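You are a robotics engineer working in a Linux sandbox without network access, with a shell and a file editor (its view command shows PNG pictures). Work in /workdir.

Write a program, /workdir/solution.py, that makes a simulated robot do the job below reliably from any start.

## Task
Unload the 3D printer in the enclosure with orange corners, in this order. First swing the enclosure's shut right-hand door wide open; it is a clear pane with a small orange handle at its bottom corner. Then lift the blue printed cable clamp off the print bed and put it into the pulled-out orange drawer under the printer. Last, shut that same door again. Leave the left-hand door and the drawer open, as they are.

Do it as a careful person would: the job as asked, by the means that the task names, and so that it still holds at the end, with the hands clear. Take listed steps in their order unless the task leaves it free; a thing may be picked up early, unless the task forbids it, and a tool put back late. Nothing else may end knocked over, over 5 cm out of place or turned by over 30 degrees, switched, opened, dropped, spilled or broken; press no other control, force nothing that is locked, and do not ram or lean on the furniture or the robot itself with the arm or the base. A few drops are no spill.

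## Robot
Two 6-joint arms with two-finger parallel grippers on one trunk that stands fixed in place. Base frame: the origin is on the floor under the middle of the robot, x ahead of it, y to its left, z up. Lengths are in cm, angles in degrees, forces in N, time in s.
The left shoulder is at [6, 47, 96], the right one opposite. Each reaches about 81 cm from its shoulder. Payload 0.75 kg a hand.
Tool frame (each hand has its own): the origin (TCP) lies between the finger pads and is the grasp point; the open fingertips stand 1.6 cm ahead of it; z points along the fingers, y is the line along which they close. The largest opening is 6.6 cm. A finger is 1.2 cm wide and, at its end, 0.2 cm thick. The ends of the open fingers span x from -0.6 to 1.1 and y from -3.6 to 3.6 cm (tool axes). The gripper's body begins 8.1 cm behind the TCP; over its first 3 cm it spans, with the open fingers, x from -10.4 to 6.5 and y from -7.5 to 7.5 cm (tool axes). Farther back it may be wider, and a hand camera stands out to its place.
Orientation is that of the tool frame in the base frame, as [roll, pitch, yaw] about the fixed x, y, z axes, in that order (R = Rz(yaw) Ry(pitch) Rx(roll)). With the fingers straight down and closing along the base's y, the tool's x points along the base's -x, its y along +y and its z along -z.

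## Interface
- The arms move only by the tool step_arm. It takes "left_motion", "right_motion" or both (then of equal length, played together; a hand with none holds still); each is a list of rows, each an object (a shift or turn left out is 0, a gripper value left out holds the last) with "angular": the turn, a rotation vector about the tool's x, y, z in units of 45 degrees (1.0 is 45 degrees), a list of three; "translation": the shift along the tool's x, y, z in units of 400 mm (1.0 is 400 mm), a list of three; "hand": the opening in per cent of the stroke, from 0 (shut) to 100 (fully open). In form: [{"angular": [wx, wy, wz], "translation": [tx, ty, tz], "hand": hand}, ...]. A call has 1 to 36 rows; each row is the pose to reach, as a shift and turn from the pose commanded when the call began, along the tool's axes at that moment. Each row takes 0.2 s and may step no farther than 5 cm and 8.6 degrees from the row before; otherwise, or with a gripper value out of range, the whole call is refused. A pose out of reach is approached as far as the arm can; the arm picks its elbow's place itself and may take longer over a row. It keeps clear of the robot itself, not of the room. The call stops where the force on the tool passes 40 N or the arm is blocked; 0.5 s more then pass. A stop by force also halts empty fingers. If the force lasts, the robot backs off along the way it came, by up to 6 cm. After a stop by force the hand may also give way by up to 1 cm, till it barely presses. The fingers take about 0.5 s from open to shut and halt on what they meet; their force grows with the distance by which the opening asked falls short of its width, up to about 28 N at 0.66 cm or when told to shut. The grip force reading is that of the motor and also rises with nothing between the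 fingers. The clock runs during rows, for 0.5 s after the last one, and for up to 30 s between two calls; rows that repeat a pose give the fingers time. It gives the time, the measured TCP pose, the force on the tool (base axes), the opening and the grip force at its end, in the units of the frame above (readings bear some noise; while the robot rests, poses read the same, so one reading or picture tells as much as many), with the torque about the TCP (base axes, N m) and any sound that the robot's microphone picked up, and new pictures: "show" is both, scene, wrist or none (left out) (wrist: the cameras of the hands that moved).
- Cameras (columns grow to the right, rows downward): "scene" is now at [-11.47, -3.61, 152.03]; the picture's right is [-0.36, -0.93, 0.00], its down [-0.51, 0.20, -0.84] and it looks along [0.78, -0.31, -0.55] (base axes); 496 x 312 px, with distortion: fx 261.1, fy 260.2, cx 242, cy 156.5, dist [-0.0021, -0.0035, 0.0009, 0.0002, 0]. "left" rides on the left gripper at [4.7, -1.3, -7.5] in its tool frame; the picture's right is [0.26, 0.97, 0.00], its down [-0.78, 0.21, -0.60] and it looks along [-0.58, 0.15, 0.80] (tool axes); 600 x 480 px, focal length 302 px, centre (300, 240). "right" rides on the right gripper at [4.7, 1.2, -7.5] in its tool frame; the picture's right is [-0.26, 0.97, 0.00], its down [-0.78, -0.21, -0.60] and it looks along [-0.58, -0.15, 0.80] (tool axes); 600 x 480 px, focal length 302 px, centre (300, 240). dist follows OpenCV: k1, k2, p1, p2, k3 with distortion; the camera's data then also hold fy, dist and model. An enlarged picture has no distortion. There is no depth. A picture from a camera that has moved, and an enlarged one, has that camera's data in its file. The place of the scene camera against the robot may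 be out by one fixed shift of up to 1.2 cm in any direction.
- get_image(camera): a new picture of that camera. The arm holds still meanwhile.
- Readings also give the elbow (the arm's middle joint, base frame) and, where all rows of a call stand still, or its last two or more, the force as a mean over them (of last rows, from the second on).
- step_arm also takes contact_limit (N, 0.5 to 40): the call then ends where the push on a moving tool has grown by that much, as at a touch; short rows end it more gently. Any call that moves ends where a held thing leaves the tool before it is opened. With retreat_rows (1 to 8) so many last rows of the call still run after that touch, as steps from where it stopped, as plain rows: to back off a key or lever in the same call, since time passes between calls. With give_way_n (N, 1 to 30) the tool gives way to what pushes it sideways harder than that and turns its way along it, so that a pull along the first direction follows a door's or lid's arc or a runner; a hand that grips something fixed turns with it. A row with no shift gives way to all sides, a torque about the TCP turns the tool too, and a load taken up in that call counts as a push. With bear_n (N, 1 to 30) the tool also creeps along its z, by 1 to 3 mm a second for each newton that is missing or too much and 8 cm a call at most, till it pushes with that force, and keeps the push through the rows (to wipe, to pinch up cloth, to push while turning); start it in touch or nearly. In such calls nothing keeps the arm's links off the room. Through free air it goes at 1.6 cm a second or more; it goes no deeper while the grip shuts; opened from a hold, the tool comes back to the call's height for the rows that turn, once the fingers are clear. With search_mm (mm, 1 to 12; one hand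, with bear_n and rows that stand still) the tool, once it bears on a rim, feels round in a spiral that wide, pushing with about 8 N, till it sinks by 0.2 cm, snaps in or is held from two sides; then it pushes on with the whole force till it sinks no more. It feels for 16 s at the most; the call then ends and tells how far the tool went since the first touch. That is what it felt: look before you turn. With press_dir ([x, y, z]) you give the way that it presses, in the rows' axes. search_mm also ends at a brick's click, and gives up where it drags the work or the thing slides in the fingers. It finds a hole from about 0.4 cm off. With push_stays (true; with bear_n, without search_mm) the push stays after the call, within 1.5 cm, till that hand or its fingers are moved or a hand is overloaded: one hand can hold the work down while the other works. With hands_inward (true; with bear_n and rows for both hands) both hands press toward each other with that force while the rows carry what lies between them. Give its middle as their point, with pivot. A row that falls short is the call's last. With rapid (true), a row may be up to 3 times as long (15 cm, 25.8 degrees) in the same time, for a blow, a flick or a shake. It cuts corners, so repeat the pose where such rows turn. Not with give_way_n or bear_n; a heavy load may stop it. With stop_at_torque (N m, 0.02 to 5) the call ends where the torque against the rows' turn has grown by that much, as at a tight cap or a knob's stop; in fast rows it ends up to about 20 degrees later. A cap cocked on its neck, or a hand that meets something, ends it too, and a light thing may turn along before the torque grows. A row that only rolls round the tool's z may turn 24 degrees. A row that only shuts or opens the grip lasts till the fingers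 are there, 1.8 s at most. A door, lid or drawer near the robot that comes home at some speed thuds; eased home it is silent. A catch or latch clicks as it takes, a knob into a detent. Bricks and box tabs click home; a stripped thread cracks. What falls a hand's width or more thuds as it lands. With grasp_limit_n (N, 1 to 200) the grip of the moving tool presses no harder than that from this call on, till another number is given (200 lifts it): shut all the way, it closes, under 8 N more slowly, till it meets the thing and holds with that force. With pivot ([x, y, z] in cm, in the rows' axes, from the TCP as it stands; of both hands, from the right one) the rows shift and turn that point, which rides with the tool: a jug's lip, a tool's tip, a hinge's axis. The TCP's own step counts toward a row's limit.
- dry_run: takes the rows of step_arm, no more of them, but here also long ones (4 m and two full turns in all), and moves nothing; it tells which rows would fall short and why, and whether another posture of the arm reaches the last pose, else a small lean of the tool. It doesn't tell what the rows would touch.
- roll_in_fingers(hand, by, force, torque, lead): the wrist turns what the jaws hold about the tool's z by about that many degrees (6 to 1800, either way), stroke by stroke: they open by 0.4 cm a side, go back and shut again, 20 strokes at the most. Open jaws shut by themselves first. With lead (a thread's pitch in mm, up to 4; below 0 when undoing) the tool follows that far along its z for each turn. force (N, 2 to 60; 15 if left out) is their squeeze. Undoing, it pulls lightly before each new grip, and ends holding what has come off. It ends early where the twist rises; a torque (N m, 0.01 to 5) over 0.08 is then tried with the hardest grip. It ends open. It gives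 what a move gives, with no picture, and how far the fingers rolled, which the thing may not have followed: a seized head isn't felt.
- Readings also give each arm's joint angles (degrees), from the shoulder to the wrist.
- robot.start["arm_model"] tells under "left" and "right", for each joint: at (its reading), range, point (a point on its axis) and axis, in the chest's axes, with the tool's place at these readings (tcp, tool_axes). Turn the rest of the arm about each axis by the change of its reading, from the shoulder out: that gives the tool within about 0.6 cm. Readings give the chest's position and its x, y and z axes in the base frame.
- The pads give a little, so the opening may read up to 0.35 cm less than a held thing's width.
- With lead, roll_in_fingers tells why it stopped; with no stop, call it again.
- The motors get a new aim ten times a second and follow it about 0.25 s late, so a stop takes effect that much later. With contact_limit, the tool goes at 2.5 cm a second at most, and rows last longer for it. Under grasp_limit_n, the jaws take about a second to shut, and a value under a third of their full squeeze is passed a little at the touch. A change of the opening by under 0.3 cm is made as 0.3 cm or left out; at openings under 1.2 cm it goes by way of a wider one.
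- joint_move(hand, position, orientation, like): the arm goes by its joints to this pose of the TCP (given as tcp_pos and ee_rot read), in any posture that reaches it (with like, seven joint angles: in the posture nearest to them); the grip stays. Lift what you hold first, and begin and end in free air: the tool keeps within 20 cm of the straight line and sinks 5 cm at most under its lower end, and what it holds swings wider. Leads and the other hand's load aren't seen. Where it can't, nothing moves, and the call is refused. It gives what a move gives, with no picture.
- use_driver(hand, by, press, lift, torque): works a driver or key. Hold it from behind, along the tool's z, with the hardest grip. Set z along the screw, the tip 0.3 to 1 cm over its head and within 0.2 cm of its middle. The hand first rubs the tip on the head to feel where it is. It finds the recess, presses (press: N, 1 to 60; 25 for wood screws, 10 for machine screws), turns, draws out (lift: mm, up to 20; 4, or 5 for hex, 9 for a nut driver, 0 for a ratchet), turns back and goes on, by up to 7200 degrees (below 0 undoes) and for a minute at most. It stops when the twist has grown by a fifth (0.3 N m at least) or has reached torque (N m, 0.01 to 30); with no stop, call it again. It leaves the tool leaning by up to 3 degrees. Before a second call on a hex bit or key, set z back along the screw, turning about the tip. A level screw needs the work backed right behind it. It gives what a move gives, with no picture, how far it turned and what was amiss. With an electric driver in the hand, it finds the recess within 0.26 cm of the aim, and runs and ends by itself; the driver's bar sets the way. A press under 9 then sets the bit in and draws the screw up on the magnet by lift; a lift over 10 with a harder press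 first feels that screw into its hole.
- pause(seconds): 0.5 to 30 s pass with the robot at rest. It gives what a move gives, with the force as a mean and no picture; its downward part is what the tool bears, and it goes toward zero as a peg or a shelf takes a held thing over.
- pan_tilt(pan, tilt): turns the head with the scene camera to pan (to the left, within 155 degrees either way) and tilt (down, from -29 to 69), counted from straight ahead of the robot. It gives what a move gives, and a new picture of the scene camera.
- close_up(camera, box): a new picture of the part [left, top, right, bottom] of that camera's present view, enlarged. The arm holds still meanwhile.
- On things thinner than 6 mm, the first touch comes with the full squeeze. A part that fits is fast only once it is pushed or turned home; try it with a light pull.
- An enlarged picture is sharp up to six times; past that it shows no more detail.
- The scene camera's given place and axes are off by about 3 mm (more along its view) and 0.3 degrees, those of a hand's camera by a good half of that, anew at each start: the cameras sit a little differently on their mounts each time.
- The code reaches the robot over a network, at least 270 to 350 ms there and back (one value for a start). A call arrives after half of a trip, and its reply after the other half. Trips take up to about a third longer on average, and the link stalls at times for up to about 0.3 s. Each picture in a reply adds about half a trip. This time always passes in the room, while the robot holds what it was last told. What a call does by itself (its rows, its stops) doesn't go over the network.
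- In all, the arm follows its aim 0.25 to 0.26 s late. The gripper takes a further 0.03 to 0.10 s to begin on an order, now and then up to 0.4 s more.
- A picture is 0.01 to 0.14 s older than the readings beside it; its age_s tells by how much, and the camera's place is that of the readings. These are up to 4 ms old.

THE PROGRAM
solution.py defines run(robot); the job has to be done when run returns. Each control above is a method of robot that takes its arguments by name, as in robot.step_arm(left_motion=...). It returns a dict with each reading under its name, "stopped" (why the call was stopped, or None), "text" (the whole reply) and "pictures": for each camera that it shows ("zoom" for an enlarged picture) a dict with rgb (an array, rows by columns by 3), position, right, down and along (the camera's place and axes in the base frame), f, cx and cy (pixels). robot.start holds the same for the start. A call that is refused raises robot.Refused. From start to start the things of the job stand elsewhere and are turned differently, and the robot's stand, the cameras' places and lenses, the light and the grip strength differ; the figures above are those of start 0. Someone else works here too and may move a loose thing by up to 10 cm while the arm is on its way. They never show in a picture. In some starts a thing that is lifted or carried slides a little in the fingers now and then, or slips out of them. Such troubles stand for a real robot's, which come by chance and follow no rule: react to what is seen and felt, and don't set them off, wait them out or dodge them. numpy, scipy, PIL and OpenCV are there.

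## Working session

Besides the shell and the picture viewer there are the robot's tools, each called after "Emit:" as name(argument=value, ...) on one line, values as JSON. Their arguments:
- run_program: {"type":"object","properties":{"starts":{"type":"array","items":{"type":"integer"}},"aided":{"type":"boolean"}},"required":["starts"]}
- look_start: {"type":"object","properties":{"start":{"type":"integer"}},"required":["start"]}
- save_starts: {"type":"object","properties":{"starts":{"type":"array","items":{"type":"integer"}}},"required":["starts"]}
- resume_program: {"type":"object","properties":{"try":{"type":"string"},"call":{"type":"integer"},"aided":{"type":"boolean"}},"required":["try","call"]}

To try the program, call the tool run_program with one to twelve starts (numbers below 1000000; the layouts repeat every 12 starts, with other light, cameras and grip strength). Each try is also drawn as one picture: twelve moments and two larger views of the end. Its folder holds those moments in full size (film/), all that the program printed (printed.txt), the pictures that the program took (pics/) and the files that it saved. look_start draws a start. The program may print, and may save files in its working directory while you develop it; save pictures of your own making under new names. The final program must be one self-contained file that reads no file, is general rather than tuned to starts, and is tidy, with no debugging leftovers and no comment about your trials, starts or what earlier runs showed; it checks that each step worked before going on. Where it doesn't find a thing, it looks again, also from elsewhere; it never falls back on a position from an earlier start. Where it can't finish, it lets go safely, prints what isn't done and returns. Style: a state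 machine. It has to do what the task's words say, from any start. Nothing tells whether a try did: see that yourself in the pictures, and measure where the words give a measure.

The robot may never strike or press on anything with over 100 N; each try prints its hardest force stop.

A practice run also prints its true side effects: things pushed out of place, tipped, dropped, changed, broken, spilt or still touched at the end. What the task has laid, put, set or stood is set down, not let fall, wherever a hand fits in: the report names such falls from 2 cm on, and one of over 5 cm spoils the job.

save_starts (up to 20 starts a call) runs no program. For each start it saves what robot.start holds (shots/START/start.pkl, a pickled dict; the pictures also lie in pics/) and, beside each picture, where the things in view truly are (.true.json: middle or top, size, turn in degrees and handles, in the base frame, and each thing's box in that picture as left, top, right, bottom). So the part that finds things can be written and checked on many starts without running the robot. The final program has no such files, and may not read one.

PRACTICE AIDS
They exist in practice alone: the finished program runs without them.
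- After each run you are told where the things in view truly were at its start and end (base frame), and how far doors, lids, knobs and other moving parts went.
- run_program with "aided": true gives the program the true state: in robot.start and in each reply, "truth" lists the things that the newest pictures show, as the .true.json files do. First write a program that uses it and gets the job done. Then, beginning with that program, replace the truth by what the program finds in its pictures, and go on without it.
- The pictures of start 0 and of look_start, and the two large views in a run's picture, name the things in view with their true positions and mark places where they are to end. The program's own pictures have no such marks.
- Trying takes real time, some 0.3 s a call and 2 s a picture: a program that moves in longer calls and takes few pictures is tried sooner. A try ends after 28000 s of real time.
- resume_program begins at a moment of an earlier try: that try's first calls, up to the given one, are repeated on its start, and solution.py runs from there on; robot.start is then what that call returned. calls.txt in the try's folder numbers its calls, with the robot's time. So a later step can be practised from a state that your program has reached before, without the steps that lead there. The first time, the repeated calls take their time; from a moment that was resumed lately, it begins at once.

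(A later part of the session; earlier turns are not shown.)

Emit:
run_program(starts=[282,283,284,285,286,287,288,289,290,291,292,293])

```text
start 282: the program ran to its end; ended at 255 s after 84 calls; force stops 0; side effects: none; picture: runs/035_start282/film.png
truly, at the start (base frame, cm): orange enclosure right door middle [49.4, -3.9, 114.6], turned to 0.0 degrees (shut 0.0, open 130.0); blue cable clamp middle [60.0, 3.2, 100.5], turned -66.0 degrees; orange tool drawer middle [45.3, -2.4, 84.0], slid to 13.0 (shut 0.0, open 16.0); orange enclosure left door middle [39.1, 32.4, 114.6], turned to 105.0 degrees (shut 0.0, open 130.0); orange enclosure printer dial middle [52.7, 13.4, 96.9], turned to -50.0 degrees (shut -50.0, open 50.0); black enclosure left door middle [44.3, -46.1, 123.0], turned to 99.0 degrees (shut 0.0, open 130.0); orange enclosure printer stop key middle [52.1, 1.2, 95.8], slid to -0.0 (shut 0.0, open 0.2); orange enclosure printer start key middle [53.6, 1.2, 97.4], slid to -0.0 (shut 0.0, open 0.2); orange enclosure power button middle [49.0, 32.7, 97.9], slid to -0.0 (shut 0.0, open 0.3); hex key middle [41.0, -2.2, 83.3], turned -86.0 degrees; black enclosure power button middle [53.6, -45.0, 102.6], slid to -0.0 (shut 0.0, open 0.3); stubby screwdriver middle [47.5, -2.2, 84.7], turned -95.0 degrees; pink nozzle label middle [56.4, -42.4, 136.6], turned -90.0 degrees; textured steel sheet middle [65.2, 4.9, 99.5], turned -90.0 degrees; orange enclosure print bed middle [66.0, 4.9, 98.9], slid to -15.0 (shut -15.0, open 5.0)
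truly, at the end (base frame, cm): orange enclosure right door middle [49.4, -3.9, 114.6], turned to 0.0 degrees (shut 0.0, open 130.0); blue cable clamp middle [43.1, 1.4, 84.0], turned -25.0 degrees; orange tool drawer middle [45.3, -2.4, 84.0], slid to 13.0 (shut 0.0, open 16.0); orange enclosure left door middle [39.1, 32.4, 114.6], turned to 105.0 degrees (shut 0.0, open 130.0); black enclosure left door middle [44.3, -46.1, 123.0], turned to 99.0 degrees (shut 0.0, open 130.0); orange enclosure power button middle [49.0, 32.7, 97.9], slid to -0.0 (shut 0.0, open 0.3); black enclosure power button middle [53.6, -45.0, 102.6], slid to -0.0 (shut 0.0, open 0.3); black enclosure printer dial middle [56.9, -64.8, 101.4], turned to -50.0 degrees (shut -50.0, open 50.0); pink nozzle label middle [56.4, -42.4, 136.6], turned -90.0 degrees
truly, parts that move: orange enclosure right door turns from 0 (shut) to 130 (open) degrees: 0 at the start, 0 to 126.6 on the way, 0 at the end; orange tool drawer slides from 0 (shut) to 160 (open) mm: 130 at the start, 129.9 to 130 on the way, 130 at the end; orange enclosure left door turns from 0 (shut) to 130 (open) degrees: 105 at the start, 105 to 105 on the way, 105 at the end; orange enclosure printer dial turns from -50 (shut) to 50 (open) degrees: -50 at the start, -50 to -50 on the way, -50 at the end; black enclosure left door turns from 0 (shut) to 130 (open) degrees: 99 at the start, 99 to 99 on the way, 99 at the end; orange enclosure printer stop key slides from 0 (shut) to 2 (open) mm: -0 at the start, -0 to -0 on the way, -0 at the end; orange enclosure printer start key slides from 0 (shut) to 2 (open) mm: -0 at the start, -0 to -0 on the way, -0 at the end; orange enclosure power button slides from 0 (shut) to 3 (open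) mm: -0 at the start, -0 to -0 on the way, -0 at the end
254 Done: the clamp is in the drawer and the door is shut.

start 283: the program ran to its end; ended at 298 s after 96 calls; force stops 0; side effects: none; picture: runs/035_start283/film.png
truly, at the start (base frame, cm): orange enclosure right door middle [49.4, 1.1, 114.6], turned to 0.0 degrees (shut 0.0, open 130.0); blue cable clamp middle [60.2, 11.7, 100.5], turned 26.0 degrees; orange tool drawer middle [45.3, 2.6, 84.0], slid to 13.0 (shut 0.0, open 16.0); black enclosure left door middle [44.3, -41.1, 123.0], turned to 99.0 degrees (shut 0.0, open 130.0); black enclosure power button middle [53.6, -40.0, 102.6], slid to -0.0 (shut 0.0, open 0.3); orange enclosure left door middle [39.1, 37.4, 114.6], turned to 105.0 degrees (shut 0.0, open 130.0); black enclosure printer dial middle [56.9, -59.8, 101.4], turned to -50.0 degrees (shut -50.0, open 50.0); orange enclosure printer dial middle [52.7, 18.4, 96.9], turned to -50.0 degrees (shut -50.0, open 50.0); orange enclosure printer stop key middle [52.1, 6.2, 95.8], slid to -0.0 (shut 0.0, open 0.2); orange enclosure printer start key middle [53.6, 6.2, 97.4], slid to -0.0 (shut 0.0, open 0.2); pink nozzle label middle [56.4, -37.4, 136.6], turned -90.0 degrees; hex key middle [41.0, 2.8, 83.3], turned -86.0 degrees; black enclosure right door middle [54.0, -77.0, 123.0], turned to 0.0 degrees (shut 0.0, open 130.0); orange enclosure power button middle [49.0, 37.7, 97.9], slid to -0.0 (shut 0.0, open 0.3); stubby screwdriver middle [47.5, 2.8, 84.7], turned -95.0 degrees; textured steel sheet middle [65.2, 9.9, 99.5], turned -90.0 degrees
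truly, at the end (base frame, cm): orange enclosure right door middle [49.4, 1.1, 114.6], turned to -0.0 degrees (shut 0.0, open 130.0); blue cable clamp middle [43.0, 3.4, 84.0], turned 16.0 degrees; orange tool drawer middle [45.2, 2.6, 84.0], slid to 13.09 (shut 0.0, open 16.0); orange enclosure left door middle [39.1, 37.4, 114.6], turned to 105.0 degrees (shut 0.0, open 130.0); black enclosure left door middle [44.3, -41.1, 123.0], turned to 99.0 degrees (shut 0.0, open 130.0); orange enclosure power button middle [49.0, 37.7, 97.9], slid to -0.0 (shut 0.0, open 0.3); black enclosure power button middle [53.6, -40.0, 102.6], slid to -0.0 (shut 0.0, open 0.3); black enclosure printer dial middle [56.9, -59.8, 101.4], turned to -50.0 degrees (shut -50.0, open 50.0); pink nozzle label middle [56.4, -37.4, 136.6], turned -90.0 degrees
truly, parts that move: orange enclosure right door turns from 0 (shut) to 130 (open) degrees: 0 at the start, 0 to 125.7 on the way, -0 at the end; orange tool drawer slides from 0 (shut) to 160 (open) mm: 130 at the start, 130 to 130.9 on the way, 130.9 at the end; black enclosure left door turns from 0 (shut) to 130 (open) degrees: 99 at the start, 99 to 99 on the way, 99 at the end; black enclosure power button slides from 0 (shut) to 3 (open) mm: -0 at the start, -0 to -0 on the way, -0 at the end; orange enclosure left door turns from 0 (shut) to 130 (open) degrees: 105 at the start, 105 to 105 on the way, 105 at the end; black enclosure printer dial turns from -50 (shut) to 50 (open) degrees: -50 at the start, -50 to -50 on the way, -50 at the end; orange enclosure printer dial turns from -50 (shut) to 50 (open) degrees: -50 at the start, -50 to -50 on the way, -50 at the end; orange enclosure printer stop key slides from 0 (shut)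 to 2 (open) mm: -0 at the start, -0 to -0 on the way, -0 at the end
144 Setback in PICK_CLAMP: the clamp is no longer where it was
297 Done: the clamp is in the drawer and the door is shut.

start 284: the program ran to its end; ended at 297 s after 101 calls; force stops 0; side effects: none; picture: runs/035_start284/film.png
truly, at the start (base frame, cm): orange enclosure right door middle [44.4, -13.9, 114.6], turned to 0.0 degrees (shut 0.0, open 130.0); blue cable clamp middle [58.7, -0.5, 100.5], turned 58.0 degrees; orange tool drawer middle [40.3, -12.4, 84.0], slid to 13.0 (shut 0.0, open 16.0); orange enclosure left door middle [34.1, 22.4, 114.6], turned to 105.0 degrees (shut 0.0, open 130.0); orange enclosure power button middle [44.0, 22.7, 97.9], slid to -0.0 (shut 0.0, open 0.3); hex key middle [36.0, -12.2, 83.3], turned -86.0 degrees; black enclosure left door middle [39.3, -56.1, 123.0], turned to 99.0 degrees (shut 0.0, open 130.0); stubby screwdriver middle [42.5, -12.2, 84.7], turned -95.0 degrees; orange enclosure printer dial middle [47.7, 3.4, 96.9], turned to -50.0 degrees (shut -50.0, open 50.0); textured steel sheet middle [60.2, -5.1, 99.5], turned -90.0 degrees; orange enclosure print bed middle [61.0, -5.1, 98.9], slid to -15.0 (shut -15.0, open 5.0); black enclosure power button middle [48.6, -55.0, 102.6], slid to -0.0 (shut 0.0, open 0.3); pink nozzle label middle [51.4, -52.4, 136.6], turned -90.0 degrees; filament feed tube middle [70.3, -20.2, 129.8]; orange enclosure print head middle [70.8, -12.8, 125.2], slid to 7.8 (shut -11.0, open 11.0)
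truly, at the end (base frame, cm): orange enclosure right door middle [44.4, -13.9, 114.6], turned to -0.0 degrees (shut 0.0, open 130.0); blue cable clamp middle [37.9, -12.1, 84.0], turned 15.0 degrees; orange tool drawer middle [40.2, -12.4, 84.0], slid to 13.14 (shut 0.0, open 16.0); black enclosure left door middle [39.3, -56.1, 123.0], turned to 99.0 degrees (shut 0.0, open 130.0); orange enclosure left door middle [34.1, 22.4, 114.6], turned to 105.0 degrees (shut 0.0, open 130.0); black enclosure power button middle [48.6, -55.0, 102.6], slid to -0.0 (shut 0.0, open 0.3); orange enclosure power button middle [44.0, 22.7, 97.9], slid to -0.0 (shut 0.0, open 0.3); pink nozzle label middle [51.4, -52.4, 136.6], turned -90.0 degrees; black enclosure printer dial middle [51.8, -74.8, 101.4], turned to -50.0 degrees (shut -50.0, open 50.0); print spatula middle [52.3, -51.1, 85.2], turned -90.0 degrees; yellow pliers middle [60.0, -51.4, 92.1], turned -90.0 degrees
truly, parts that move: orange enclosure right door turns from 0 (shut) to 130 (open) degrees: 0 at the start, 0 to 129.9 on the way, -0 at the end; orange tool drawer slides from 0 (shut) to 160 (open) mm: 130 at the start, 130 to 131.4 on the way, 131.4 at the end; orange enclosure left door turns from 0 (shut) to 130 (open) degrees: 105 at the start, 105 to 105 on the way, 105 at the end; orange enclosure power button slides from 0 (shut) to 3 (open) mm: -0 at the start, -0 to -0 on the way, -0 at the end; black enclosure left door turns from 0 (shut) to 130 (open) degrees: 99 at the start, 99 to 99 on the way, 99 at the end; orange enclosure printer dial turns from -50 (shut) to 50 (open) degrees: -50 at the start, -50 to -50 on the way, -50 at the end; orange enclosure print bed slides from -150 (shut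) to 50 (open) mm: -150 at the start, -150 to -150 on the way, -150 at the end; black enclosure power button slides from 0 (shut) to 3 (open) mm: -0 at the start, -0 to -0 on the way, -0 at the end
297 Done: the clamp is in the drawer and the door is shut.

start 285: the program ran to its end; ended at 235 s after 84 calls; force stops 0; side effects: none; picture: runs/035_start285/film.png
truly, at the start (base frame, cm): orange enclosure right door middle [44.4, 16.1, 114.6], turned to 0.0 degrees (shut 0.0, open 130.0); blue cable clamp middle [58.8, 21.7, 100.5], turned -77.0 degrees; orange tool drawer middle [40.3, 17.6, 84.0], slid to 13.0 (shut 0.0, open 16.0); orange enclosure left door middle [34.1, 52.4, 114.6], turned to 105.0 degrees (shut 0.0, open 130.0); black enclosure left door middle [39.3, -26.1, 123.0], turned to 99.0 degrees (shut 0.0, open 130.0); orange enclosure printer dial middle [47.7, 33.4, 96.9], turned to -50.0 degrees (shut -50.0, open 50.0); black enclosure right door middle [49.0, -62.0, 123.0], turned to 0.0 degrees (shut 0.0, open 130.0); black enclosure printer dial middle [51.9, -44.8, 101.4], turned to -50.0 degrees (shut -50.0, open 50.0); orange enclosure power button middle [44.0, 52.7, 97.9], slid to -0.0 (shut 0.0, open 0.3); black enclosure printer stop key middle [51.3, -57.0, 100.3], slid to -0.0 (shut 0.0, open 0.2); black enclosure printer start key middle [52.8, -57.0, 101.9], slid to -0.0 (shut 0.0, open 0.2); black enclosure power button middle [48.6, -25.0, 102.6], slid to -0.0 (shut 0.0, open 0.3); textured steel sheet middle [60.2, 24.9, 99.5], turned -90.0 degrees; orange enclosure print bed middle [61.0, 24.9, 98.9], slid to -15.0 (shut -15.0, open 5.0); pink nozzle label middle [51.4, -22.4, 136.6], turned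 -90.0 degrees; orange nozzle drawer middle [53.3, 35.5, 84.0], slid to 0.0 (shut 0.0, open 16.0)
truly, at the end (base frame, cm): orange enclosure right door middle [44.4, 16.1, 114.6], turned to -0.0 degrees (shut 0.0, open 130.0); blue cable clamp middle [38.4, 21.5, 84.0], turned -27.0 degrees; orange tool drawer middle [40.3, 17.6, 84.0], slid to 13.0 (shut 0.0, open 16.0); orange enclosure left door middle [34.1, 52.4, 114.6], turned to 105.0 degrees (shut 0.0, open 130.0); orange enclosure power button middle [44.0, 52.7, 97.9], slid to -0.0 (shut 0.0, open 0.3); black enclosure left door middle [39.3, -26.1, 123.0], turned to 99.0 degrees (shut 0.0, open 130.0); black enclosure printer dial middle [51.9, -44.8, 101.4], turned to -50.0 degrees (shut -50.0, open 50.0); orange enclosure printer dial middle [47.7, 33.4, 96.9], turned to -50.0 degrees (shut -50.0, open 50.0); black enclosure right door middle [49.0, -62.0, 123.0], turned to 0.0 degrees (shut 0.0, open 130.0); black enclosure printer stop key middle [51.3, -57.0, 100.3], slid to -0.0 (shut 0.0, open 0.2); black enclosure printer start key middle [52.8, -57.0, 101.9], slid to -0.0 (shut 0.0, open 0.2); black enclosure power button middle [48.6, -25.0, 102.6], slid to -0.0 (shut 0.0, open 0.3); hex key middle [36.0, 17.8, 83.3], turned -86.0 degrees; orange nozzle drawer middle [53.3, 35.5, 84.0], slid to 0.0 (shut 0.0, open 16.0); stubby screwdriver middle [42.5, 17.8, 84.7], turned -95.0 degrees
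truly, parts that move: orange enclosure right door turns from 0 (shut) to 130 (open) degrees: 0 at the start, 0 to 128.4 on the way, -0 at the end; orange tool drawer slides from 0 (shut) to 160 (open) mm: 130 at the start, 130 to 130 on the way, 130 at the end; orange enclosure left door turns from 0 (shut) to 130 (open) degrees: 105 at the start, 105 to 105 on the way, 105 at the end; black enclosure left door turns from 0 (shut) to 130 (open) degrees: 99 at the start, 99 to 99 on the way, 99 at the end; orange enclosure printer dial turns from -50 (shut) to 50 (open) degrees: -50 at the start, -50 to -50 on the way, -50 at the end; black enclosure right door turns from 0 (shut) to 130 (open) degrees: 0 at the start, 0 to 0 on the way, 0 at the end; black enclosure printer dial turns from -50 (shut) to 50 (open) degrees: -50 at the start, -50 to -50 on the way, -50 at the end; orange enclosure power button slides from 0 (shut) to 3 (open) mm: -0 at the start, -0 to -0 on the way, -0 at the end
234 Done: the clamp is in the drawer and the door is shut.

start 286: the program ran to its end; ended at 231 s after 84 calls; force stops 0; side effects: none; picture: runs/035_start286/film.png
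truly, at the start (base frame, cm): orange enclosure right door middle [44.4, 16.1, 114.6], turned to 0.0 degrees (shut 0.0, open 130.0); blue cable clamp middle [55.4, 23.9, 100.5], turned 64.0 degrees; orange tool drawer middle [40.3, 17.6, 84.0], slid to 13.0 (shut 0.0, open 16.0); black enclosure left door middle [39.3, -26.1, 123.0], turned to 99.0 degrees (shut 0.0, open 130.0); black enclosure right door middle [49.0, -62.0, 123.0], turned to 0.0 degrees (shut 0.0, open 130.0); black enclosure printer dial middle [51.9, -44.8, 101.4], turned to -50.0 degrees (shut -50.0, open 50.0); black enclosure printer stop key middle [51.3, -57.0, 100.3], slid to -0.0 (shut 0.0, open 0.2); black enclosure printer start key middle [52.8, -57.0, 101.9], slid to -0.0 (shut 0.0, open 0.2); orange enclosure printer start key middle [48.6, 21.2, 97.4], slid to -0.0 (shut 0.0, open 0.2); orange enclosure printer stop key middle [47.1, 21.2, 95.8], slid to -0.0 (shut 0.0, open 0.2); orange enclosure left door middle [34.1, 52.4, 114.6], turned to 105.0 degrees (shut 0.0, open 130.0); orange enclosure printer dial middle [47.7, 33.4, 96.9], turned to -50.0 degrees (shut -50.0, open 50.0); black enclosure power button middle [48.6, -25.0, 102.6], slid to -0.0 (shut 0.0, open 0.3); hex key middle [36.0, 17.8, 83.3], turned -86.0 degrees; stubby screwdriver middle [42.5, 17.8, 84.7], turned -95.0 degrees; textured steel sheet middle [60.2, 24.9, 99.5], turned -90.0 degrees
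truly, at the end (base frame, cm): orange enclosure right door middle [44.4, 16.1, 114.6], turned to -0.0 degrees (shut 0.0, open 130.0); blue cable clamp middle [38.3, 17.2, 84.0], turned 26.0 degrees; orange tool drawer middle [40.3, 17.6, 84.0], slid to 13.0 (shut 0.0, open 16.0); orange enclosure left door middle [34.1, 52.4, 114.6], turned to 105.0 degrees (shut 0.0, open 130.0); orange enclosure power button middle [44.0, 52.7, 97.9], slid to -0.0 (shut 0.0, open 0.3); black enclosure left door middle [39.3, -26.1, 123.0], turned to 99.0 degrees (shut 0.0, open 130.0); black enclosure printer dial middle [51.9, -44.8, 101.4], turned to -50.0 degrees (shut -50.0, open 50.0); orange enclosure printer dial middle [47.7, 33.4, 96.9], turned to -50.0 degrees (shut -50.0, open 50.0); black enclosure right door middle [49.0, -62.0, 123.0], turned to 0.0 degrees (shut 0.0, open 130.0); black enclosure printer stop key middle [51.3, -57.0, 100.3], slid to -0.0 (shut 0.0, open 0.2); black enclosure printer start key middle [52.8, -57.0, 101.9], slid to -0.0 (shut 0.0, open 0.2); black enclosure power button middle [48.6, -25.0, 102.6], slid to -0.0 (shut 0.0, open 0.3); hex key middle [36.0, 17.8, 83.3], turned -86.0 degrees; stubby screwdriver middle [42.5, 17.8, 84.7], turned -95.0 degrees; orange nozzle drawer middle [53.3, 35.5, 84.0], slid to 0.0 (shut 0.0, open 16.0)
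truly, parts that move: orange enclosure right door turns from 0 (shut) to 130 (open) degrees: 0 at the start, 0 to 130 on the way, -0 at the end; orange tool drawer slides from 0 (shut) to 160 (open) mm: 130 at the start, 130 to 130 on the way, 130 at the end; black enclosure left door turns from 0 (shut) to 130 (open) degrees: 99 at the start, 99 to 99 on the way, 99 at the end; black enclosure right door turns from 0 (shut) to 130 (open) degrees: 0 at the start, 0 to 0 on the way, 0 at the end; black enclosure printer dial turns from -50 (shut) to 50 (open) degrees: -50 at the start, -50 to -50 on the way, -50 at the end; black enclosure printer stop key slides from 0 (shut) to 2 (open) mm: -0 at the start, -0 to -0 on the way, -0 at the end; black enclosure printer start key slides from 0 (shut) to 2 (open) mm: -0 at the start, -0 to -0 on the way, -0 at the end; orange enclosure printer start key slides from 0 (shut) to 2 (open) mm: -0 at the start, -0 to -0 on the way, -0 at the end
230 Done: the clamp is in the drawer and the door is shut.

start 287: the program ran to its end; ended at 288 s after 98 calls; force stops 0; side effects: none; picture: runs/035_start287/film.png
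truly, at the start (base frame, cm): orange enclosure right door middle [44.4, -13.9, 114.6], turned to 0.0 degrees (shut 0.0, open 130.0); blue cable clamp middle [58.7, -2.8, 100.5], turned -90.0 degrees; orange tool drawer middle [40.3, -12.4, 84.0], slid to 13.0 (shut 0.0, open 16.0); orange enclosure left door middle [34.1, 22.4, 114.6], turned to 105.0 degrees (shut 0.0, open 130.0); orange enclosure power button middle [44.0, 22.7, 97.9], slid to -0.0 (shut 0.0, open 0.3); hex key middle [36.0, -12.2, 83.3], turned -86.0 degrees; black enclosure left door middle [39.3, -56.1, 123.0], turned to 99.0 degrees (shut 0.0, open 130.0); stubby screwdriver middle [42.5, -12.2, 84.7], turned -95.0 degrees; orange enclosure printer dial middle [47.7, 3.4, 96.9], turned to -50.0 degrees (shut -50.0, open 50.0); black enclosure power button middle [48.6, -55.0, 102.6], slid to -0.0 (shut 0.0, open 0.3); textured steel sheet middle [60.2, -5.1, 99.5], turned -90.0 degrees; orange enclosure print bed middle [61.0, -5.1, 98.9], slid to -15.0 (shut -15.0, open 5.0); pink nozzle label middle [51.4, -52.4, 136.6], turned -90.0 degrees
truly, at the end (base frame, cm): orange enclosure right door middle [44.4, -13.9, 114.6], turned to 0.0 degrees (shut 0.0, open 130.0); blue cable clamp middle [37.7, -11.4, 84.0], turned -162.0 degrees; orange tool drawer middle [40.0, -12.4, 84.0], slid to 13.36 (shut 0.0, open 16.0); black enclosure left door middle [39.3, -56.1, 123.0], turned to 99.0 degrees (shut 0.0, open 130.0); orange enclosure left door middle [34.1, 22.4, 114.6], turned to 105.0 degrees (shut 0.0, open 130.0); black enclosure power button middle [48.6, -55.0, 102.6], slid to -0.0 (shut 0.0, open 0.3); orange enclosure power button middle [44.0, 22.7, 97.9], slid to -0.0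 (shut 0.0, open 0.3); black enclosure printer dial middle [51.8, -74.8, 101.4], turned to -50.0 degrees (shut -50.0, open 50.0); print spatula middle [52.3, -51.1, 85.2], turned -90.0 degrees
truly, parts that move: orange enclosure right door turns from 0 (shut) to 130 (open) degrees: 0 at the start, 0 to 130 on the way, 0 at the end; orange tool drawer slides from 0 (shut) to 160 (open) mm: 130 at the start, 130 to 133.6 on the way, 133.6 at the end; orange enclosure left door turns from 0 (shut) to 130 (open) degrees: 105 at the start, 105 to 105 on the way, 105 at the end; orange enclosure power button slides from 0 (shut) to 3 (open) mm: -0 at the start, -0 to -0 on the way, -0 at the end; black enclosure left door turns from 0 (shut) to 130 (open) degrees: 99 at the start, 99 to 99 on the way, 99 at the end; orange enclosure printer dial turns from -50 (shut) to 50 (open) degrees: -50 at the start, -50 to -50 on the way, -50 at the end; black enclosure power button slides from 0 (shut) to 3 (open) mm: -0 at the start, -0 to -0 on the way, -0 at the end; orange enclosure print bed slides from -150 (shut) to 50 (open) mm: -150 at the start, -150 to -150 on the way, -150 at the end
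133 Setback in PICK_CLAMP: the clamp is no longer where it was
288 Done: the clamp is in the drawer and the door is shut.

start 288: the program ran to its end; ended at 236 s after 84 calls; force stops 1, the hardest at 40 N; side effects: none; picture: runs/035_start288/film.png
truly, at the start (base frame, cm): orange enclosure right door middle [54.4, -8.9, 114.6], turned to 0.0 degrees (shut 0.0, open 130.0); blue cable clamp middle [63.0, 4.1, 100.5], turned -105.0 degrees; orange tool drawer middle [50.3, -7.4, 84.0], slid to 13.0 (shut 0.0, open 16.0); orange enclosure left door middle [44.1, 27.4, 114.6], turned to 105.0 degrees (shut 0.0, open 130.0); orange enclosure power button middle [54.0, 27.7, 97.9], slid to -0.0 (shut 0.0, open 0.3); orange enclosure printer start key middle [58.6, -3.8, 97.4], slid to -0.0 (shut 0.0, open 0.2); black enclosure left door middle [49.3, -51.1, 123.0], turned to 99.0 degrees (shut 0.0, open 130.0); hex key middle [46.0, -7.2, 83.3], turned -86.0 degrees; stubby screwdriver middle [52.5, -7.2, 84.7], turned -95.0 degrees; orange enclosure printer dial middle [57.7, 8.4, 96.9], turned to -50.0 degrees (shut -50.0, open 50.0); black enclosure power button middle [58.6, -50.0, 102.6], slid to -0.0 (shut 0.0, open 0.3)
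truly, at the end (base frame, cm): orange enclosure right door middle [54.4, -8.9, 114.6], turned to 0.0 degrees (shut 0.0, open 130.0); blue cable clamp middle [47.9, -7.4, 84.0], turned -164.0 degrees; orange tool drawer middle [50.1, -7.4, 84.0], slid to 13.23 (shut 0.0, open 16.0); black enclosure left door middle [49.3, -51.1, 123.0], turned to 99.0 degrees (shut 0.0, open 130.0); orange enclosure left door middle [44.1, 27.4, 114.6], turned to 105.0 degrees (shut 0.0, open 130.0); black enclosure power button middle [58.6, -50.0, 102.6], slid to -0.0 (shut 0.0, open 0.3); orange enclosure power button middle [54.0, 27.7, 97.9], slid to -0.0 (shut 0.0, open 0.3)
truly, parts that move: orange enclosure right door turns from 0 (shut) to 130 (open) degrees: 0 at the start, 0 to 129.6 on the way, 0 at the end; orange tool drawer slides from 0 (shut) to 160 (open) mm: 130 at the start, 130 to 132.3 on the way, 132.3 at the end; orange enclosure left door turns from 0 (shut) to 130 (open) degrees: 105 at the start, 105 to 105 on the way, 105 at the end; orange enclosure power button slides from 0 (shut) to 3 (open) mm: -0 at the start, -0 to -0 on the way, -0 at the end; orange enclosure printer start key slides from 0 (shut) to 2 (open) mm: -0 at the start, -0 to -0 on the way, -0 at the end; black enclosure left door turns from 0 (shut) to 130 (open) degrees: 99 at the start, 99 to 99 on the way, 99 at the end; orange enclosure printer dial turns from -50 (shut) to 50 (open) degrees: -50 at the start, -50 to -50 on the way, -50 at the end; black enclosure power button slides from 0 (shut) to 3 (open) mm: -0 at the start, -0 to -0 on the way, -0 at the end
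235 Done: the clamp is in the drawer and the door is shut.

start 289: the program ran to its end; ended at 261 s after 93 calls; force stops 0; side effects: none; picture: runs/035_start289/film.png
truly, at the start (base frame, cm): orange enclosure right door middle [49.4, 21.1, 114.6], turned to 0.0 degrees (shut 0.0, open 130.0); blue cable clamp middle [63.2, 23.1, 100.5], turned -140.0 degrees; orange tool drawer middle [45.3, 22.6, 84.0], slid to 13.0 (shut 0.0, open 16.0); black enclosure right door middle [54.0, -57.0, 123.0], turned to 0.0 degrees (shut 0.0, open 130.0); orange enclosure left door middle [39.1, 57.4, 114.6], turned to 105.0 degrees (shut 0.0, open 130.0); black enclosure left door middle [44.3, -21.1, 123.0], turned to 99.0 degrees (shut 0.0, open 130.0); black enclosure printer stop key middle [56.3, -52.0, 100.3], slid to -0.0 (shut 0.0, open 0.2); black enclosure printer dial middle [56.9, -39.8, 101.4], turned to -50.0 degrees (shut -50.0, open 50.0); black enclosure printer start key middle [57.8, -52.0, 101.9], slid to -0.0 (shut 0.0, open 0.2); orange enclosure printer start key middle [53.6, 26.2, 97.4], slid to -0.0 (shut 0.0, open 0.2); orange enclosure printer stop key middle [52.1, 26.2, 95.8], slid to -0.0 (shut 0.0, open 0.2); orange enclosure printer dial middle [52.7, 38.4, 96.9], turned to -50.0 degrees (shut -50.0, open 50.0); black enclosure power button middle [53.6, -20.0, 102.6], slid to -0.0 (shut 0.0, open 0.3); hex key middle [41.0, 22.8, 83.3], turned -86.0 degrees; orange enclosure power button middle [49.0, 57.7, 97.9], slid to -0.0 (shut 0.0, open 0.3); stubby screwdriver middle [47.5, 22.8, 84.7], turned -95.0 degrees
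truly, at the end (base frame, cm): orange enclosure right door middle [49.4, 21.1, 114.6], turned to -0.0 degrees (shut 0.0, open 130.0); blue cable clamp middle [43.3, 23.3, 84.0], turned -161.0 degrees; orange tool drawer middle [45.2, 22.6, 84.0], slid to 13.11 (shut 0.0, open 16.0); orange enclosure left door middle [39.1, 57.4, 114.6], turned to 105.0 degrees (shut 0.0, open 130.0); orange enclosure power button middle [49.0, 57.7, 97.9], slid to -0.0 (shut 0.0, open 0.3); black enclosure right door middle [54.0, -57.0, 123.0], turned to 0.0 degrees (shut 0.0, open 130.0); black enclosure left door middle [44.3, -21.1, 123.0], turned to 99.0 degrees (shut 0.0, open 130.0); black enclosure printer stop key middle [56.3, -52.0, 100.3], slid to -0.0 (shut 0.0, open 0.2); black enclosure printer dial middle [56.9, -39.8, 101.4], turned to -50.0 degrees (shut -50.0, open 50.0); black enclosure printer start key middle [57.8, -52.0, 101.9], slid to -0.0 (shut 0.0, open 0.2); orange enclosure printer stop key middle [52.1, 26.2, 95.8], slid to -0.0 (shut 0.0, open 0.2); hex key middle [41.0, 22.8, 83.3], turned -86.0 degrees; black enclosure power button middle [53.6, -20.0, 102.6], slid to -0.0 (shut 0.0, open 0.3)
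truly, parts that move: orange enclosure right door turns from 0 (shut) to 130 (open) degrees: 0 at the start, 0 to 129.2 on the way, -0 at the end; orange tool drawer slides from 0 (shut) to 160 (open) mm: 130 at the start, 130 to 131.1 on the way, 131.1 at the end; black enclosure right door turns from 0 (shut) to 130 (open) degrees: 0 at the start, 0 to 0 on the way, 0 at the end; orange enclosure left door turns from 0 (shut) to 130 (open) degrees: 105 at the start, 105 to 105 on the way, 105 at the end; black enclosure left door turns from 0 (shut) to 130 (open) degrees: 99 at the start, 99 to 99 on the way, 99 at the end; black enclosure printer stop key slides from 0 (shut) to 2 (open) mm: -0 at the start, -0 to -0 on the way, -0 at the end; black enclosure printer dial turns from -50 (shut) to 50 (open) degrees: -50 at the start, -50 to -50 on the way, -50 at the end; black enclosure printer start key slides from 0 (shut) to 2 (open) mm: -0 at the start, -0 to -0 on the way, -0 at the end
123 Setback in PICK_CLAMP: the clamp is no longer where it was
260 Done: the clamp is in the drawer and the door is shut.

start 290: the program ran to its end; ended at 244 s after 83 calls; force stops 0; side effects: none; picture: runs/035_start290/film.png
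truly, at the start (base frame, cm): orange enclosure right door middle [49.4, -8.9, 114.6], turned to 0.0 degrees (shut 0.0, open 130.0); blue cable clamp middle [58.0, 8.4, 100.5], turned -108.0 degrees; orange tool drawer middle [45.3, -7.4, 84.0], slid to 13.0 (shut 0.0, open 16.0); orange enclosure left door middle [39.1, 27.4, 114.6], turned to 105.0 degrees (shut 0.0, open 130.0); orange enclosure power button middle [49.0, 27.7, 97.9], slid to -0.0 (shut 0.0, open 0.3); orange enclosure printer stop key middle [52.1, -3.8, 95.8], slid to -0.0 (shut 0.0, open 0.2); orange enclosure printer start key middle [53.6, -3.8, 97.4], slid to -0.0 (shut 0.0, open 0.2); hex key middle [41.0, -7.2, 83.3], turned -86.0 degrees; stubby screwdriver middle [47.5, -7.2, 84.7], turned -95.0 degrees; orange enclosure printer dial middle [52.7, 8.4, 96.9], turned to -50.0 degrees (shut -50.0, open 50.0); black enclosure left door middle [44.3, -51.1, 123.0], turned to 99.0 degrees (shut 0.0, open 130.0)
truly, at the end (base frame, cm): orange enclosure right door middle [49.4, -8.9, 114.6], turned to -0.0 degrees (shut 0.0, open 130.0); blue cable clamp middle [43.4, -7.2, 84.0], turned -162.0 degrees; orange tool drawer middle [45.3, -7.4, 84.0], slid to 13.0 (shut 0.0, open 16.0); black enclosure left door middle [44.3, -51.1, 123.0], turned to 99.0 degrees (shut 0.0, open 130.0); orange enclosure left door middle [39.1, 27.4, 114.6], turned to 105.0 degrees (shut 0.0, open 130.0); black enclosure power button middle [53.6, -50.0, 102.6], slid to -0.0 (shut 0.0, open 0.3); orange enclosure power button middle [49.0, 27.7, 97.9], slid to -0.0 (shut 0.0, open 0.3); pink nozzle label middle [56.4, -47.4, 136.6], turned -90.0 degrees; black enclosure printer dial middle [56.8, -69.8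, 101.4], turned to -50.0 degrees (shut -50.0, open 50.0)
truly, parts that move: orange enclosure right door turns from 0 (shut) to 130 (open) degrees: 0 at the start, 0 to 127.1 on the way, -0 at the end; orange tool drawer slides from 0 (shut) to 160 (open) mm: 130 at the start, 130 to 130 on the way, 130 at the end; orange enclosure left door turns from 0 (shut) to 130 (open) degrees: 105 at the start, 105 to 105 on the way, 105 at the end; orange enclosure power button slides from 0 (shut) to 3 (open) mm: -0 at the start, -0 to -0 on the way, -0 at the end; orange enclosure printer stop key slides from 0 (shut) to 2 (open) mm: -0 at the start, -0 to -0 on the way, -0 at the end; orange enclosure printer start key slides from 0 (shut) to 2 (open) mm: -0 at the start, -0 to -0 on the way, -0 at the end; orange enclosure printer dial turns from -50 (shut) to 50 (open) degrees: -50 at the start, -50 to -50 on the way, -50 at the end; black enclosure left door turns from 0 (shut) to 130 (open) degrees: 99 at the start, 99 to 99 on the way, 99 at the end
243 Done: the clamp is in the drawer and the door is shut.

start 291: the program ran to its end; ended at 220 s after 78 calls; force stops 0; side effects: none; picture: runs/035_start291/film.png
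truly, at the start (base frame, cm): orange enclosure right door middle [49.4, -8.9, 114.6], turned to 0.0 degrees (shut 0.0, open 130.0); blue cable clamp middle [58.9, -4.6, 100.5], turned -43.0 degrees; orange tool drawer middle [45.3, -7.4, 84.0], slid to 13.0 (shut 0.0, open 16.0); orange enclosure left door middle [39.1, 27.4, 114.6], turned to 105.0 degrees (shut 0.0, open 130.0); orange enclosure power button middle [49.0, 27.7, 97.9], slid to -0.0 (shut 0.0, open 0.3); hex key middle [41.0, -7.2, 83.3], turned -86.0 degrees; black enclosure left door middle [44.3, -51.1, 123.0], turned to 99.0 degrees (shut 0.0, open 130.0); stubby screwdriver middle [47.5, -7.2, 84.7], turned -95.0 degrees; orange enclosure printer dial middle [52.7, 8.4, 96.9], turned to -50.0 degrees (shut -50.0, open 50.0); black enclosure power button middle [53.6, -50.0, 102.6], slid to -0.0 (shut 0.0, open 0.3); textured steel sheet middle [65.2, -0.1, 99.5], turned -90.0 degrees; orange enclosure print bed middle [66.0, -0.1, 98.9], slid to -15.0 (shut -15.0, open 5.0); pink nozzle label middle [56.4, -47.4, 136.6], turned -90.0 degrees
truly, at the end (base frame, cm): orange enclosure right door middle [49.4, -8.9, 114.6], turned to -0.0 degrees (shut 0.0, open 130.0); blue cable clamp middle [43.2, -3.4, 84.0], turned -24.0 degrees; orange tool drawer middle [45.3, -7.4, 84.0], slid to 13.0 (shut 0.0, open 16.0); orange enclosure left door middle [39.1, 27.4, 114.6], turned to 105.0 degrees (shut 0.0, open 130.0); black enclosure left door middle [44.3, -51.1, 123.0], turned to 99.0 degrees (shut 0.0, open 130.0); black enclosure power button middle [53.6, -50.0, 102.6], slid to -0.0 (shut 0.0, open 0.3); orange enclosure power button middle [49.0, 27.7, 97.9], slid to -0.0 (shut 0.0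, open 0.3); black enclosure printer dial middle [56.8, -69.8, 101.4], turned to -50.0 degrees (shut -50.0, open 50.0)
truly, parts that move: orange enclosure right door turns from 0 (shut) to 130 (open) degrees: 0 at the start, 0 to 126.5 on the way, -0 at the end; orange tool drawer slides from 0 (shut) to 160 (open) mm: 130 at the start, 130 to 130 on the way, 130 at the end; orange enclosure left door turns from 0 (shut) to 130 (open) degrees: 105 at the start, 105 to 105 on the way, 105 at the end; orange enclosure power button slides from 0 (shut) to 3 (open) mm: -0 at the start, -0 to -0 on the way, -0 at the end; black enclosure left door turns from 0 (shut) to 130 (open) degrees: 99 at the start, 99 to 99 on the way, 99 at the end; orange enclosure printer dial turns from -50 (shut) to 50 (open) degrees: -50 at the start, -50 to -50 on the way, -50 at the end; black enclosure power button slides from 0 (shut) to 3 (open) mm: -0 at the start, -0 to -0 on the way, -0 at the end; orange enclosure print bed slides from -150 (shut) to 50 (open) mm: -150 at the start, -150 to -150 on the way, -150 at the end
220 Done: the clamp is in the drawer and the door is shut.

start 292: the program ran to its end; ended at 252 s after 90 calls; force stops 0; side effects: none; picture: runs/035_start292/film.png
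truly, at the start (base frame, cm): orange enclosure right door middle [44.4, 16.1, 114.6], turned to 0.0 degrees (shut 0.0, open 130.0); blue cable clamp middle [61.5, 33.4, 100.5], turned -154.0 degrees; orange tool drawer middle [40.3, 17.6, 84.0], slid to 13.0 (shut 0.0, open 16.0); black enclosure left door middle [39.3, -26.1, 123.0], turned to 99.0 degrees (shut 0.0, open 130.0); orange enclosure left door middle [34.1, 52.4, 114.6], turned to 105.0 degrees (shut 0.0, open 130.0); black enclosure right door middle [49.0, -62.0, 123.0], turned to 0.0 degrees (shut 0.0, open 130.0); black enclosure printer dial middle [51.9, -44.8, 101.4], turned to -50.0 degrees (shut -50.0, open 50.0); orange enclosure printer dial middle [47.7, 33.4, 96.9], turned to -50.0 degrees (shut -50.0, open 50.0); orange enclosure printer start key middle [48.6, 21.2, 97.4], slid to -0.0 (shut 0.0, open 0.2); orange enclosure printer stop key middle [47.1, 21.2, 95.8], slid to -0.0 (shut 0.0, open 0.2); black enclosure printer stop key middle [51.3, -57.0, 100.3], slid to -0.0 (shut 0.0, open 0.2); black enclosure printer start key middle [52.8, -57.0, 101.9], slid to -0.0 (shut 0.0, open 0.2); black enclosure power button middle [48.6, -25.0, 102.6], slid to -0.0 (shut 0.0, open 0.3); orange enclosure power button middle [44.0, 52.7, 97.9], slid to -0.0 (shut 0.0, open 0.3); textured steel sheet middle [60.2, 24.9, 99.5], turned -90.0 degrees; hex key middle [36.0, 17.8, 83.3], turned -86.0 degrees
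truly, at the end (base frame, cm): orange enclosure right door middle [44.4, 16.1, 114.6], turned to 0.0 degrees (shut 0.0, open 130.0); blue cable clamp middle [38.2, 17.1, 84.0], turned -152.0 degrees; orange tool drawer middle [40.3, 17.6, 84.0], slid to 13.0 (shut 0.0, open 16.0); orange enclosure left door middle [34.1, 52.4, 114.6], turned to 105.0 degrees (shut 0.0, open 130.0); orange enclosure power button middle [44.0, 52.7, 97.9], slid to -0.0 (shut 0.0, open 0.3); black enclosure left door middle [39.3, -26.1, 123.0], turned to 99.0 degrees (shut 0.0, open 130.0); black enclosure printer dial middle [51.9, -44.8, 101.4], turned to -50.0 degrees (shut -50.0, open 50.0); black enclosure right door middle [49.0, -62.0, 123.0], turned to 0.0 degrees (shut 0.0, open 130.0); orange enclosure printer dial middle [47.7, 33.4, 96.9], turned to -50.0 degrees (shut -50.0, open 50.0); black enclosure printer stop key middle [51.3, -57.0, 100.3], slid to -0.0 (shut 0.0, open 0.2); black enclosure printer start key middle [52.8, -57.0, 101.9], slid to -0.0 (shut 0.0, open 0.2); black enclosure power button middle [48.6, -25.0, 102.6], slid to -0.0 (shut 0.0, open 0.3); hex key middle [36.0, 17.8, 83.3], turned -86.0 degrees
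truly, parts that move: orange enclosure right door turns from 0 (shut) to 130 (open) degrees: 0 at the start, 0 to 129.6 on the way, 0 at the end; orange tool drawer slides from 0 (shut) to 160 (open) mm: 130 at the start, 130 to 130 on the way, 130 at the end; black enclosure left door turns from 0 (shut) to 130 (open) degrees: 99 at the start, 99 to 99 on the way, 99 at the end; orange enclosure left door turns from 0 (shut) to 130 (open) degrees: 105 at the start, 105 to 105 on the way, 105 at the end; black enclosure right door turns from 0 (shut) to 130 (open) degrees: 0 at the start, 0 to 0 on the way, 0 at the end; black enclosure printer dial turns from -50 (shut) to 50 (open) degrees: -50 at the start, -50 to -50 on the way, -50 at the end; orange enclosure printer dial turns from -50 (shut) to 50 (open) degrees: -50 at the start, -50 to -50 on the way, -50 at the end; orange enclosure printer start key slides from 0 (shut) to 2 (open) mm: -0 at the start, -0 to -0 on the way, -0 at the end
251 Done: the clamp is in the drawer and the door is shut.

start 293: the program ran to its end; ended at 761 s after 265 calls; force stops 1, the hardest at 40 N; side effects: none; picture: runs/035_start293/film.png
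truly, at the start (base frame, cm): orange enclosure right door middle [49.4, -8.9, 114.6], turned to 0.0 degrees (shut 0.0, open 130.0); blue cable clamp middle [55.9, 6.4, 100.5], turned -127.0 degrees; orange tool drawer middle [45.3, -7.4, 84.0], slid to 13.0 (shut 0.0, open 16.0); orange enclosure left door middle [39.1, 27.4, 114.6], turned to 105.0 degrees (shut 0.0, open 130.0); orange enclosure power button middle [49.0, 27.7, 97.9], slid to -0.0 (shut 0.0, open 0.3); orange enclosure printer stop key middle [52.1, -3.8, 95.8], slid to -0.0 (shut 0.0, open 0.2); orange enclosure printer start key middle [53.6, -3.8, 97.4], slid to -0.0 (shut 0.0, open 0.2); hex key middle [41.0, -7.2, 83.3], turned -86.0 degrees; stubby screwdriver middle [47.5, -7.2, 84.7], turned -95.0 degrees; orange enclosure printer dial middle [52.7, 8.4, 96.9], turned to -50.0 degrees (shut -50.0, open 50.0); black enclosure left door middle [44.3, -51.1, 123.0], turned to 99.0 degrees (shut 0.0, open 130.0)
truly, at the end (base frame, cm): orange enclosure right door middle [40.9, -26.1, 114.6], turned to 127.0 degrees (shut 0.0, open 130.0); orange tool drawer middle [45.3, -7.4, 84.0], slid to 13.0 (shut 0.0, open 16.0); black enclosure left door middle [44.3, -51.1, 123.0], turned to 99.0 degrees (shut 0.0, open 130.0); orange enclosure left door middle [39.1, 27.4, 114.6], turned to 105.0 degrees (shut 0.0, open 130.0); black enclosure power button middle [53.6, -50.0, 102.6], slid to -0.0 (shut 0.0, open 0.3); orange enclosure power button middle [49.0, 27.7, 97.9], slid to -0.0 (shut 0.0, open 0.3); pink nozzle label middle [56.4, -47.4, 136.6], turned -90.0 degrees; black enclosure printer dial middle [56.8, -69.8, 101.4], turned to -50.0 degrees (shut -50.0, open 50.0)
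truly, parts that move: orange enclosure right door turns from 0 (shut) to 130 (open) degrees: 0 at the start, 0 to 127 on the way, 127 at the end; orange tool drawer slides from 0 (shut) to 160 (open) mm: 130 at the start, 130 to 130 on the way, 130 at the end; orange enclosure left door turns from 0 (shut) to 130 (open) degrees: 105 at the start, 105 to 105 on the way, 105 at the end; orange enclosure power button slides from 0 (shut) to 3 (open) mm: -0 at the start, -0 to -0 on the way, -0 at the end; orange enclosure printer stop key slides from 0 (shut) to 2 (open) mm: -0 at the start, -0 to -0 on the way, -0 at the end; orange enclosure printer start key slides from 0 (shut) to 2 (open) mm: -0 at the start, -0 to -0 on the way, -0 at the end; orange enclosure printer dial turns from -50 (shut) to 50 (open) degrees: -50 at the start, -50 to -50 on the way, -50 at the end; black enclosure left door turns from 0 (shut) to 130 (open) degrees: 99 at the start, 99 to 99 on the way, 99 at the end
139 Setback in STOW_CLAMP: the left arm stopped in row 4 (left hand): the held thing left the tool; the commanded pose is now the measured one
185 Setback in FIND_CLAMP: the clamp is not to be seen
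234 Setback in FIND_CLAMP: the clamp is not to be seen
282 Setback in FIND_CLAMP: the clamp is not to be seen
327 Setback in FIND_CLAMP: the clamp is not to be seen
373 Setback in FIND_CLAMP: the clamp is not to be seen
415 Setback in FIND_CLAMP: the clamp is not to be seen
462 Setback in FIND_CLAMP: the clamp is not to be seen
515 Setback in FIND_CLAMP: the clamp is not to be seen
561 Setback in FIND_CLAMP: the clamp is not to be seen
614 Setback in FIND_CLAMP: the clamp is not to be seen
661 Setback in FIND_CLAMP: the clamp is not to be seen
705 Setback in FIND_CLAMP: the clamp is not to be seen
751 Setback in FIND_CLAMP: the clamp is not to be seen
760 Not done: stowing the clamp, shutting the door
```

```bash
cd /workdir/runs/035_start293; grep -n "PICK_CLAMP" log.txt | head -2; awk '$1>=112 && $1<=190' log.txt | cut -c1-210; ls pics | head -80 | tr '\n' ' '
```

```text
64:  109 == PICK_CLAMP 
  125   l p=[-7.81 19.79  9.11] miss=[ 0.19 -0.21 -0.89] e=65 up=1 trim=[-0.03 -0.07  0.73] F=[-11.  19.  -5.] w=6.61 
  125   fit 18 [-0.43  0.29  0.08  1.52  0.09 -0.77] 93 0.68
  125   fit 19 [-0.85  0.12  0.21  2.62 -0.7   0.02] 100 0.75
  125   calib site [ 49.55 -19.95  93.12  -0.37] off [ 0.6  -0.    0.04 -1.07 -1.76 -1.04] mount [ 0.07  0.    0.19  0.02 -0.02 -0.03] chi 7.8
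  125   grip 6.6 -> 6.61 
  125   route 2 len 15 gap 2.6 cpu 0.0
  128   l p=[ 1.98 27.39 12.92] miss=[-0.02  0.09  0.31] e=73 up=0 trim=[-0.01 -0.16  0.43] F=[ 14. -20.   3.] w=6.61 
  128   fit 20 [0. 0. 0. 0. 0. 0.] 0 0.0
  128   fit 21 [0. 0. 0. 0. 0. 0.] 0 0.0
  128   fit 22 [ 0.07  0.16 -0.21  0.    0.   -1.35] 65 0.76
  128   clamp [  6.43  26.11   6.5  142.92] -> [  6.5   26.27   6.29 141.57] overlap 0.81 -> 0.91 
  131   l p=[ 3.31 27.43  9.85] miss=[ 0.05 -0.01 -0.17] e=75 up=1 trim=[-0.05 -0.16  0.6 ] F=[ 2. -4.  6.] w=6.61 
  131   fit 23 [-0.24  0.33 -0.18  0.26  0.14 -0.03] 22 0.79
  131   fit 24 [ 0.06  0.1   0.04 -0.   -0.   -1.06] 70 0.79
  131   clamp [  6.5   26.27   6.29 141.57] -> [  6.56  26.38   6.33 140.51] overlap 0.88 -> 0.92 
  133   l p=[ 4.29 27.35  8.  ] miss=[-0.   -0.13 -0.11] e=76 up=1 trim=[-0.05 -0.16  0.6 ] F=[ 4. -7.  7.] w=6.61 T
  135   grip 0 -> 2.42 
  137   l p=[ 2.03 27.91 12.16] miss=[-0.17  0.16 -0.28] e=76 up=0 trim=[ 0.13 -0.33  0.7 ] F=[ 8. -7. -4.] w=2.38 
  137 == STOW_CLAMP 
  137   route 12 len 46 gap 1.2 cpu 0.2
  139 SOUND ['heard: thud'] {'heard': 'thud'}
  139 STOP stopped in row 4 (left hand): the held thing left the tool; the commanded pose is now the measured one
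  139   l p=[-0.59 21.3  13.17] miss=[ 6.23  7.09 12.15] e=69 up=1 trim=[0. 0. 0.] F=[-4.  8. -4.] w=0.0 
  139 PRINT Setback in STOW_CLAMP: the left arm stopped in row 4 (left hand): the held thing left the tool; the commanded pose is now the measured one
  139 == RECOVER 
  141   grip 1.5 -> 1.5 
  141   setting 25 126.26
  141   fit 26 [-0.   -0.   -0.01  0.   -0.    0.45] 29 0.55
  141   door 126.7 
  141   route 9 len 179 gap 3.6 cpu 0.6
  152   l p=[-29.21  66.78  18.73] miss=[ 0.1   0.01 -0.17] e=115 up=0 trim=[-0.1  -0.    0.18] F=[ 1. -3. -9.] w=1.5 
  152   setting 27 126.22
  152   fit 28 [-0.   -0.   -0.01  0.   -0.    0.48] 29 0.55
  152   door 126.7 
  152 == FIND_CLAMP 
  152   sightings 29 []
  152   sightings 30 []
  152   route 7 len 148 gap 3.3 cpu 0.8
  162   l p=[-14.31  20.05  17.51] miss=[-0.31  0.05 -0.49] e=40 up=1 trim=[ 0.21 -0.05  0.66] F=[-10.  26. -13.] w=1.5 
  162   fit 31 [ 0.15  0.11 -0.1  -0.68 -0.8  -1.19] 171 0.83
  162   calib site [ 49.44 -19.64  92.96  -0.14] off [ 0.14  0.09 -0.14 -0.62 -0.2  -2.27] mount [-0.05 -0.01  0.23  0.13 -0.03 -0.03] chi 13.5
  162   sightings 32 []
  162   route 2 len 17 gap 7.9 cpu 0.0
  164   l p=[-7.66 15.89  5.88] miss=[ 0.34 -0.11 -0.12] e=47 up=1 trim=[-0.13  0.06  0.77] F=[ 3. -8.  7.] w=1.5 
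  164   fit 33 [-0.06  0.18 -0.28 -0.47 -1.04 -0.51] 96 0.82
  164   calib site [ 49.35 -19.54  92.86  -0.21] off [ 0.09  0.12 -0.19 -0.85  0.08 -2.22] mount [-0.08  0.09  0.2   0.07  0.06  0.04] chi 24.8
  164   sightings 34 []
  164   route 10 len 163 gap 3.2 cpu 0.5
  175   l p=[-28.93  66.45  19.94] miss=[0.   0.01 0.78] e=113 up=0 trim=[-0.13  0.05 -0.01] F=[7. 1. 9.] w=1.5 
  175   route 5 len 144 gap 3.7 cpu 0.3
  182   r p=[-13.79  16.18  17.18] miss=[ 0.21  0.18 -0.82] e=48 up=1 trim=[ 0.15 -0.32  0.75] F=[-10. -25. -13.] w=6.54 
  182   fit 35 [-0.23 -0.09 -0.09  0.38  0.48  0.91] 152 0.82
  182   calib site [ 49.34 -19.59  92.64  -0.14] off [ 0.58  0.17  0.2  -0.46 -0.93 -0.18] mount [ 0.08  0.16 -0.16 -0.09  0.08  0.04] chi 28.3
  182   sightings 36 []
  182   route 2 len 25 gap 8.5 cpu 0.0
  185   r p=[-8.06 15.59  5.62] miss=[-0.06 -0.41 -0.38] e=76 up=1 trim=[0.22 0.08 1.13] F=[3. 7. 5.] w=6.54 
  185   fit 37 [-0.05 -0.06 -0.09 -0.   -0.74 -0.01] 139 0.77
  185   calib site [ 49.28 -19.61  92.58  -0.19] off [ 0.56  0.14  0.18 -0.11 -0.99 -0.35] mount [ 0.08  0.21 -0.15 -0.01 -0.01 -0.02] chi 32.0
  185   sightings 38 []
  185 PRINT Setback in FIND_CLAMP: the clamp is not to be seen
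  185 == RECOVER 
  185   grip 6.6 -> 6.54 
  185   setting 39 126.1
  185   fit 40 [-0.   -0.   -0.    0.   -0.    0.56] 13 0.24
  185   door 126.1 
  185   route 12 len 211 gap 3.3 cpu 1.1
000_left.json 000_left.png 000_right.json 000_right.png 000_scene.json 000_scene.png 001_scene.json 001_scene.png 002_zoom.json 002_zoom.png 006_zoom.json 006_zoom.png 007_zoom.json 007_zoom.png 008_zoom.json 008_zoom.png 009_zoom.json 009_zoom.png 012_right.json 012_right.png 016_right.json 016_right.png 018_right.json 018_right.png 036_zoom.json 036_zoom.png 052_zoom.json 052_zoom.png 053_zoom.json 053_zoom.png 054_zoom.json 054_zoom.png 055_zoom.json 055_zoom.png 059_left.json 059_left.png 062_left.json 062_left.png 064_left.json 064_left.png 071_zoom.json 071_zoom.png 075_zoom.json 075_zoom.png 076_zoom.json 076_zoom.png 077_zoom.json 077_zoom.png 080_left.json 080_left.png 082_left.json 082_left.png 087_right.json 087_right.png 090_right.json 090_right.png 091_zoom.json 091_zoom.png 095_zoom.json 095_zoom.png 096_zoom.json 096_zoom.png 097_zoom.json 097_zoom.png 100_left.json 100_left.png 102_left.json 102_left.png 107_right.json 107_right.png 110_right.json 110_right.png 111_zoom.json 111_zoom.png 115_zoom.json 115_zoom.png 116_zoom.json 116_zoom.png 117_zoom.json 117_zoom.png 
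```

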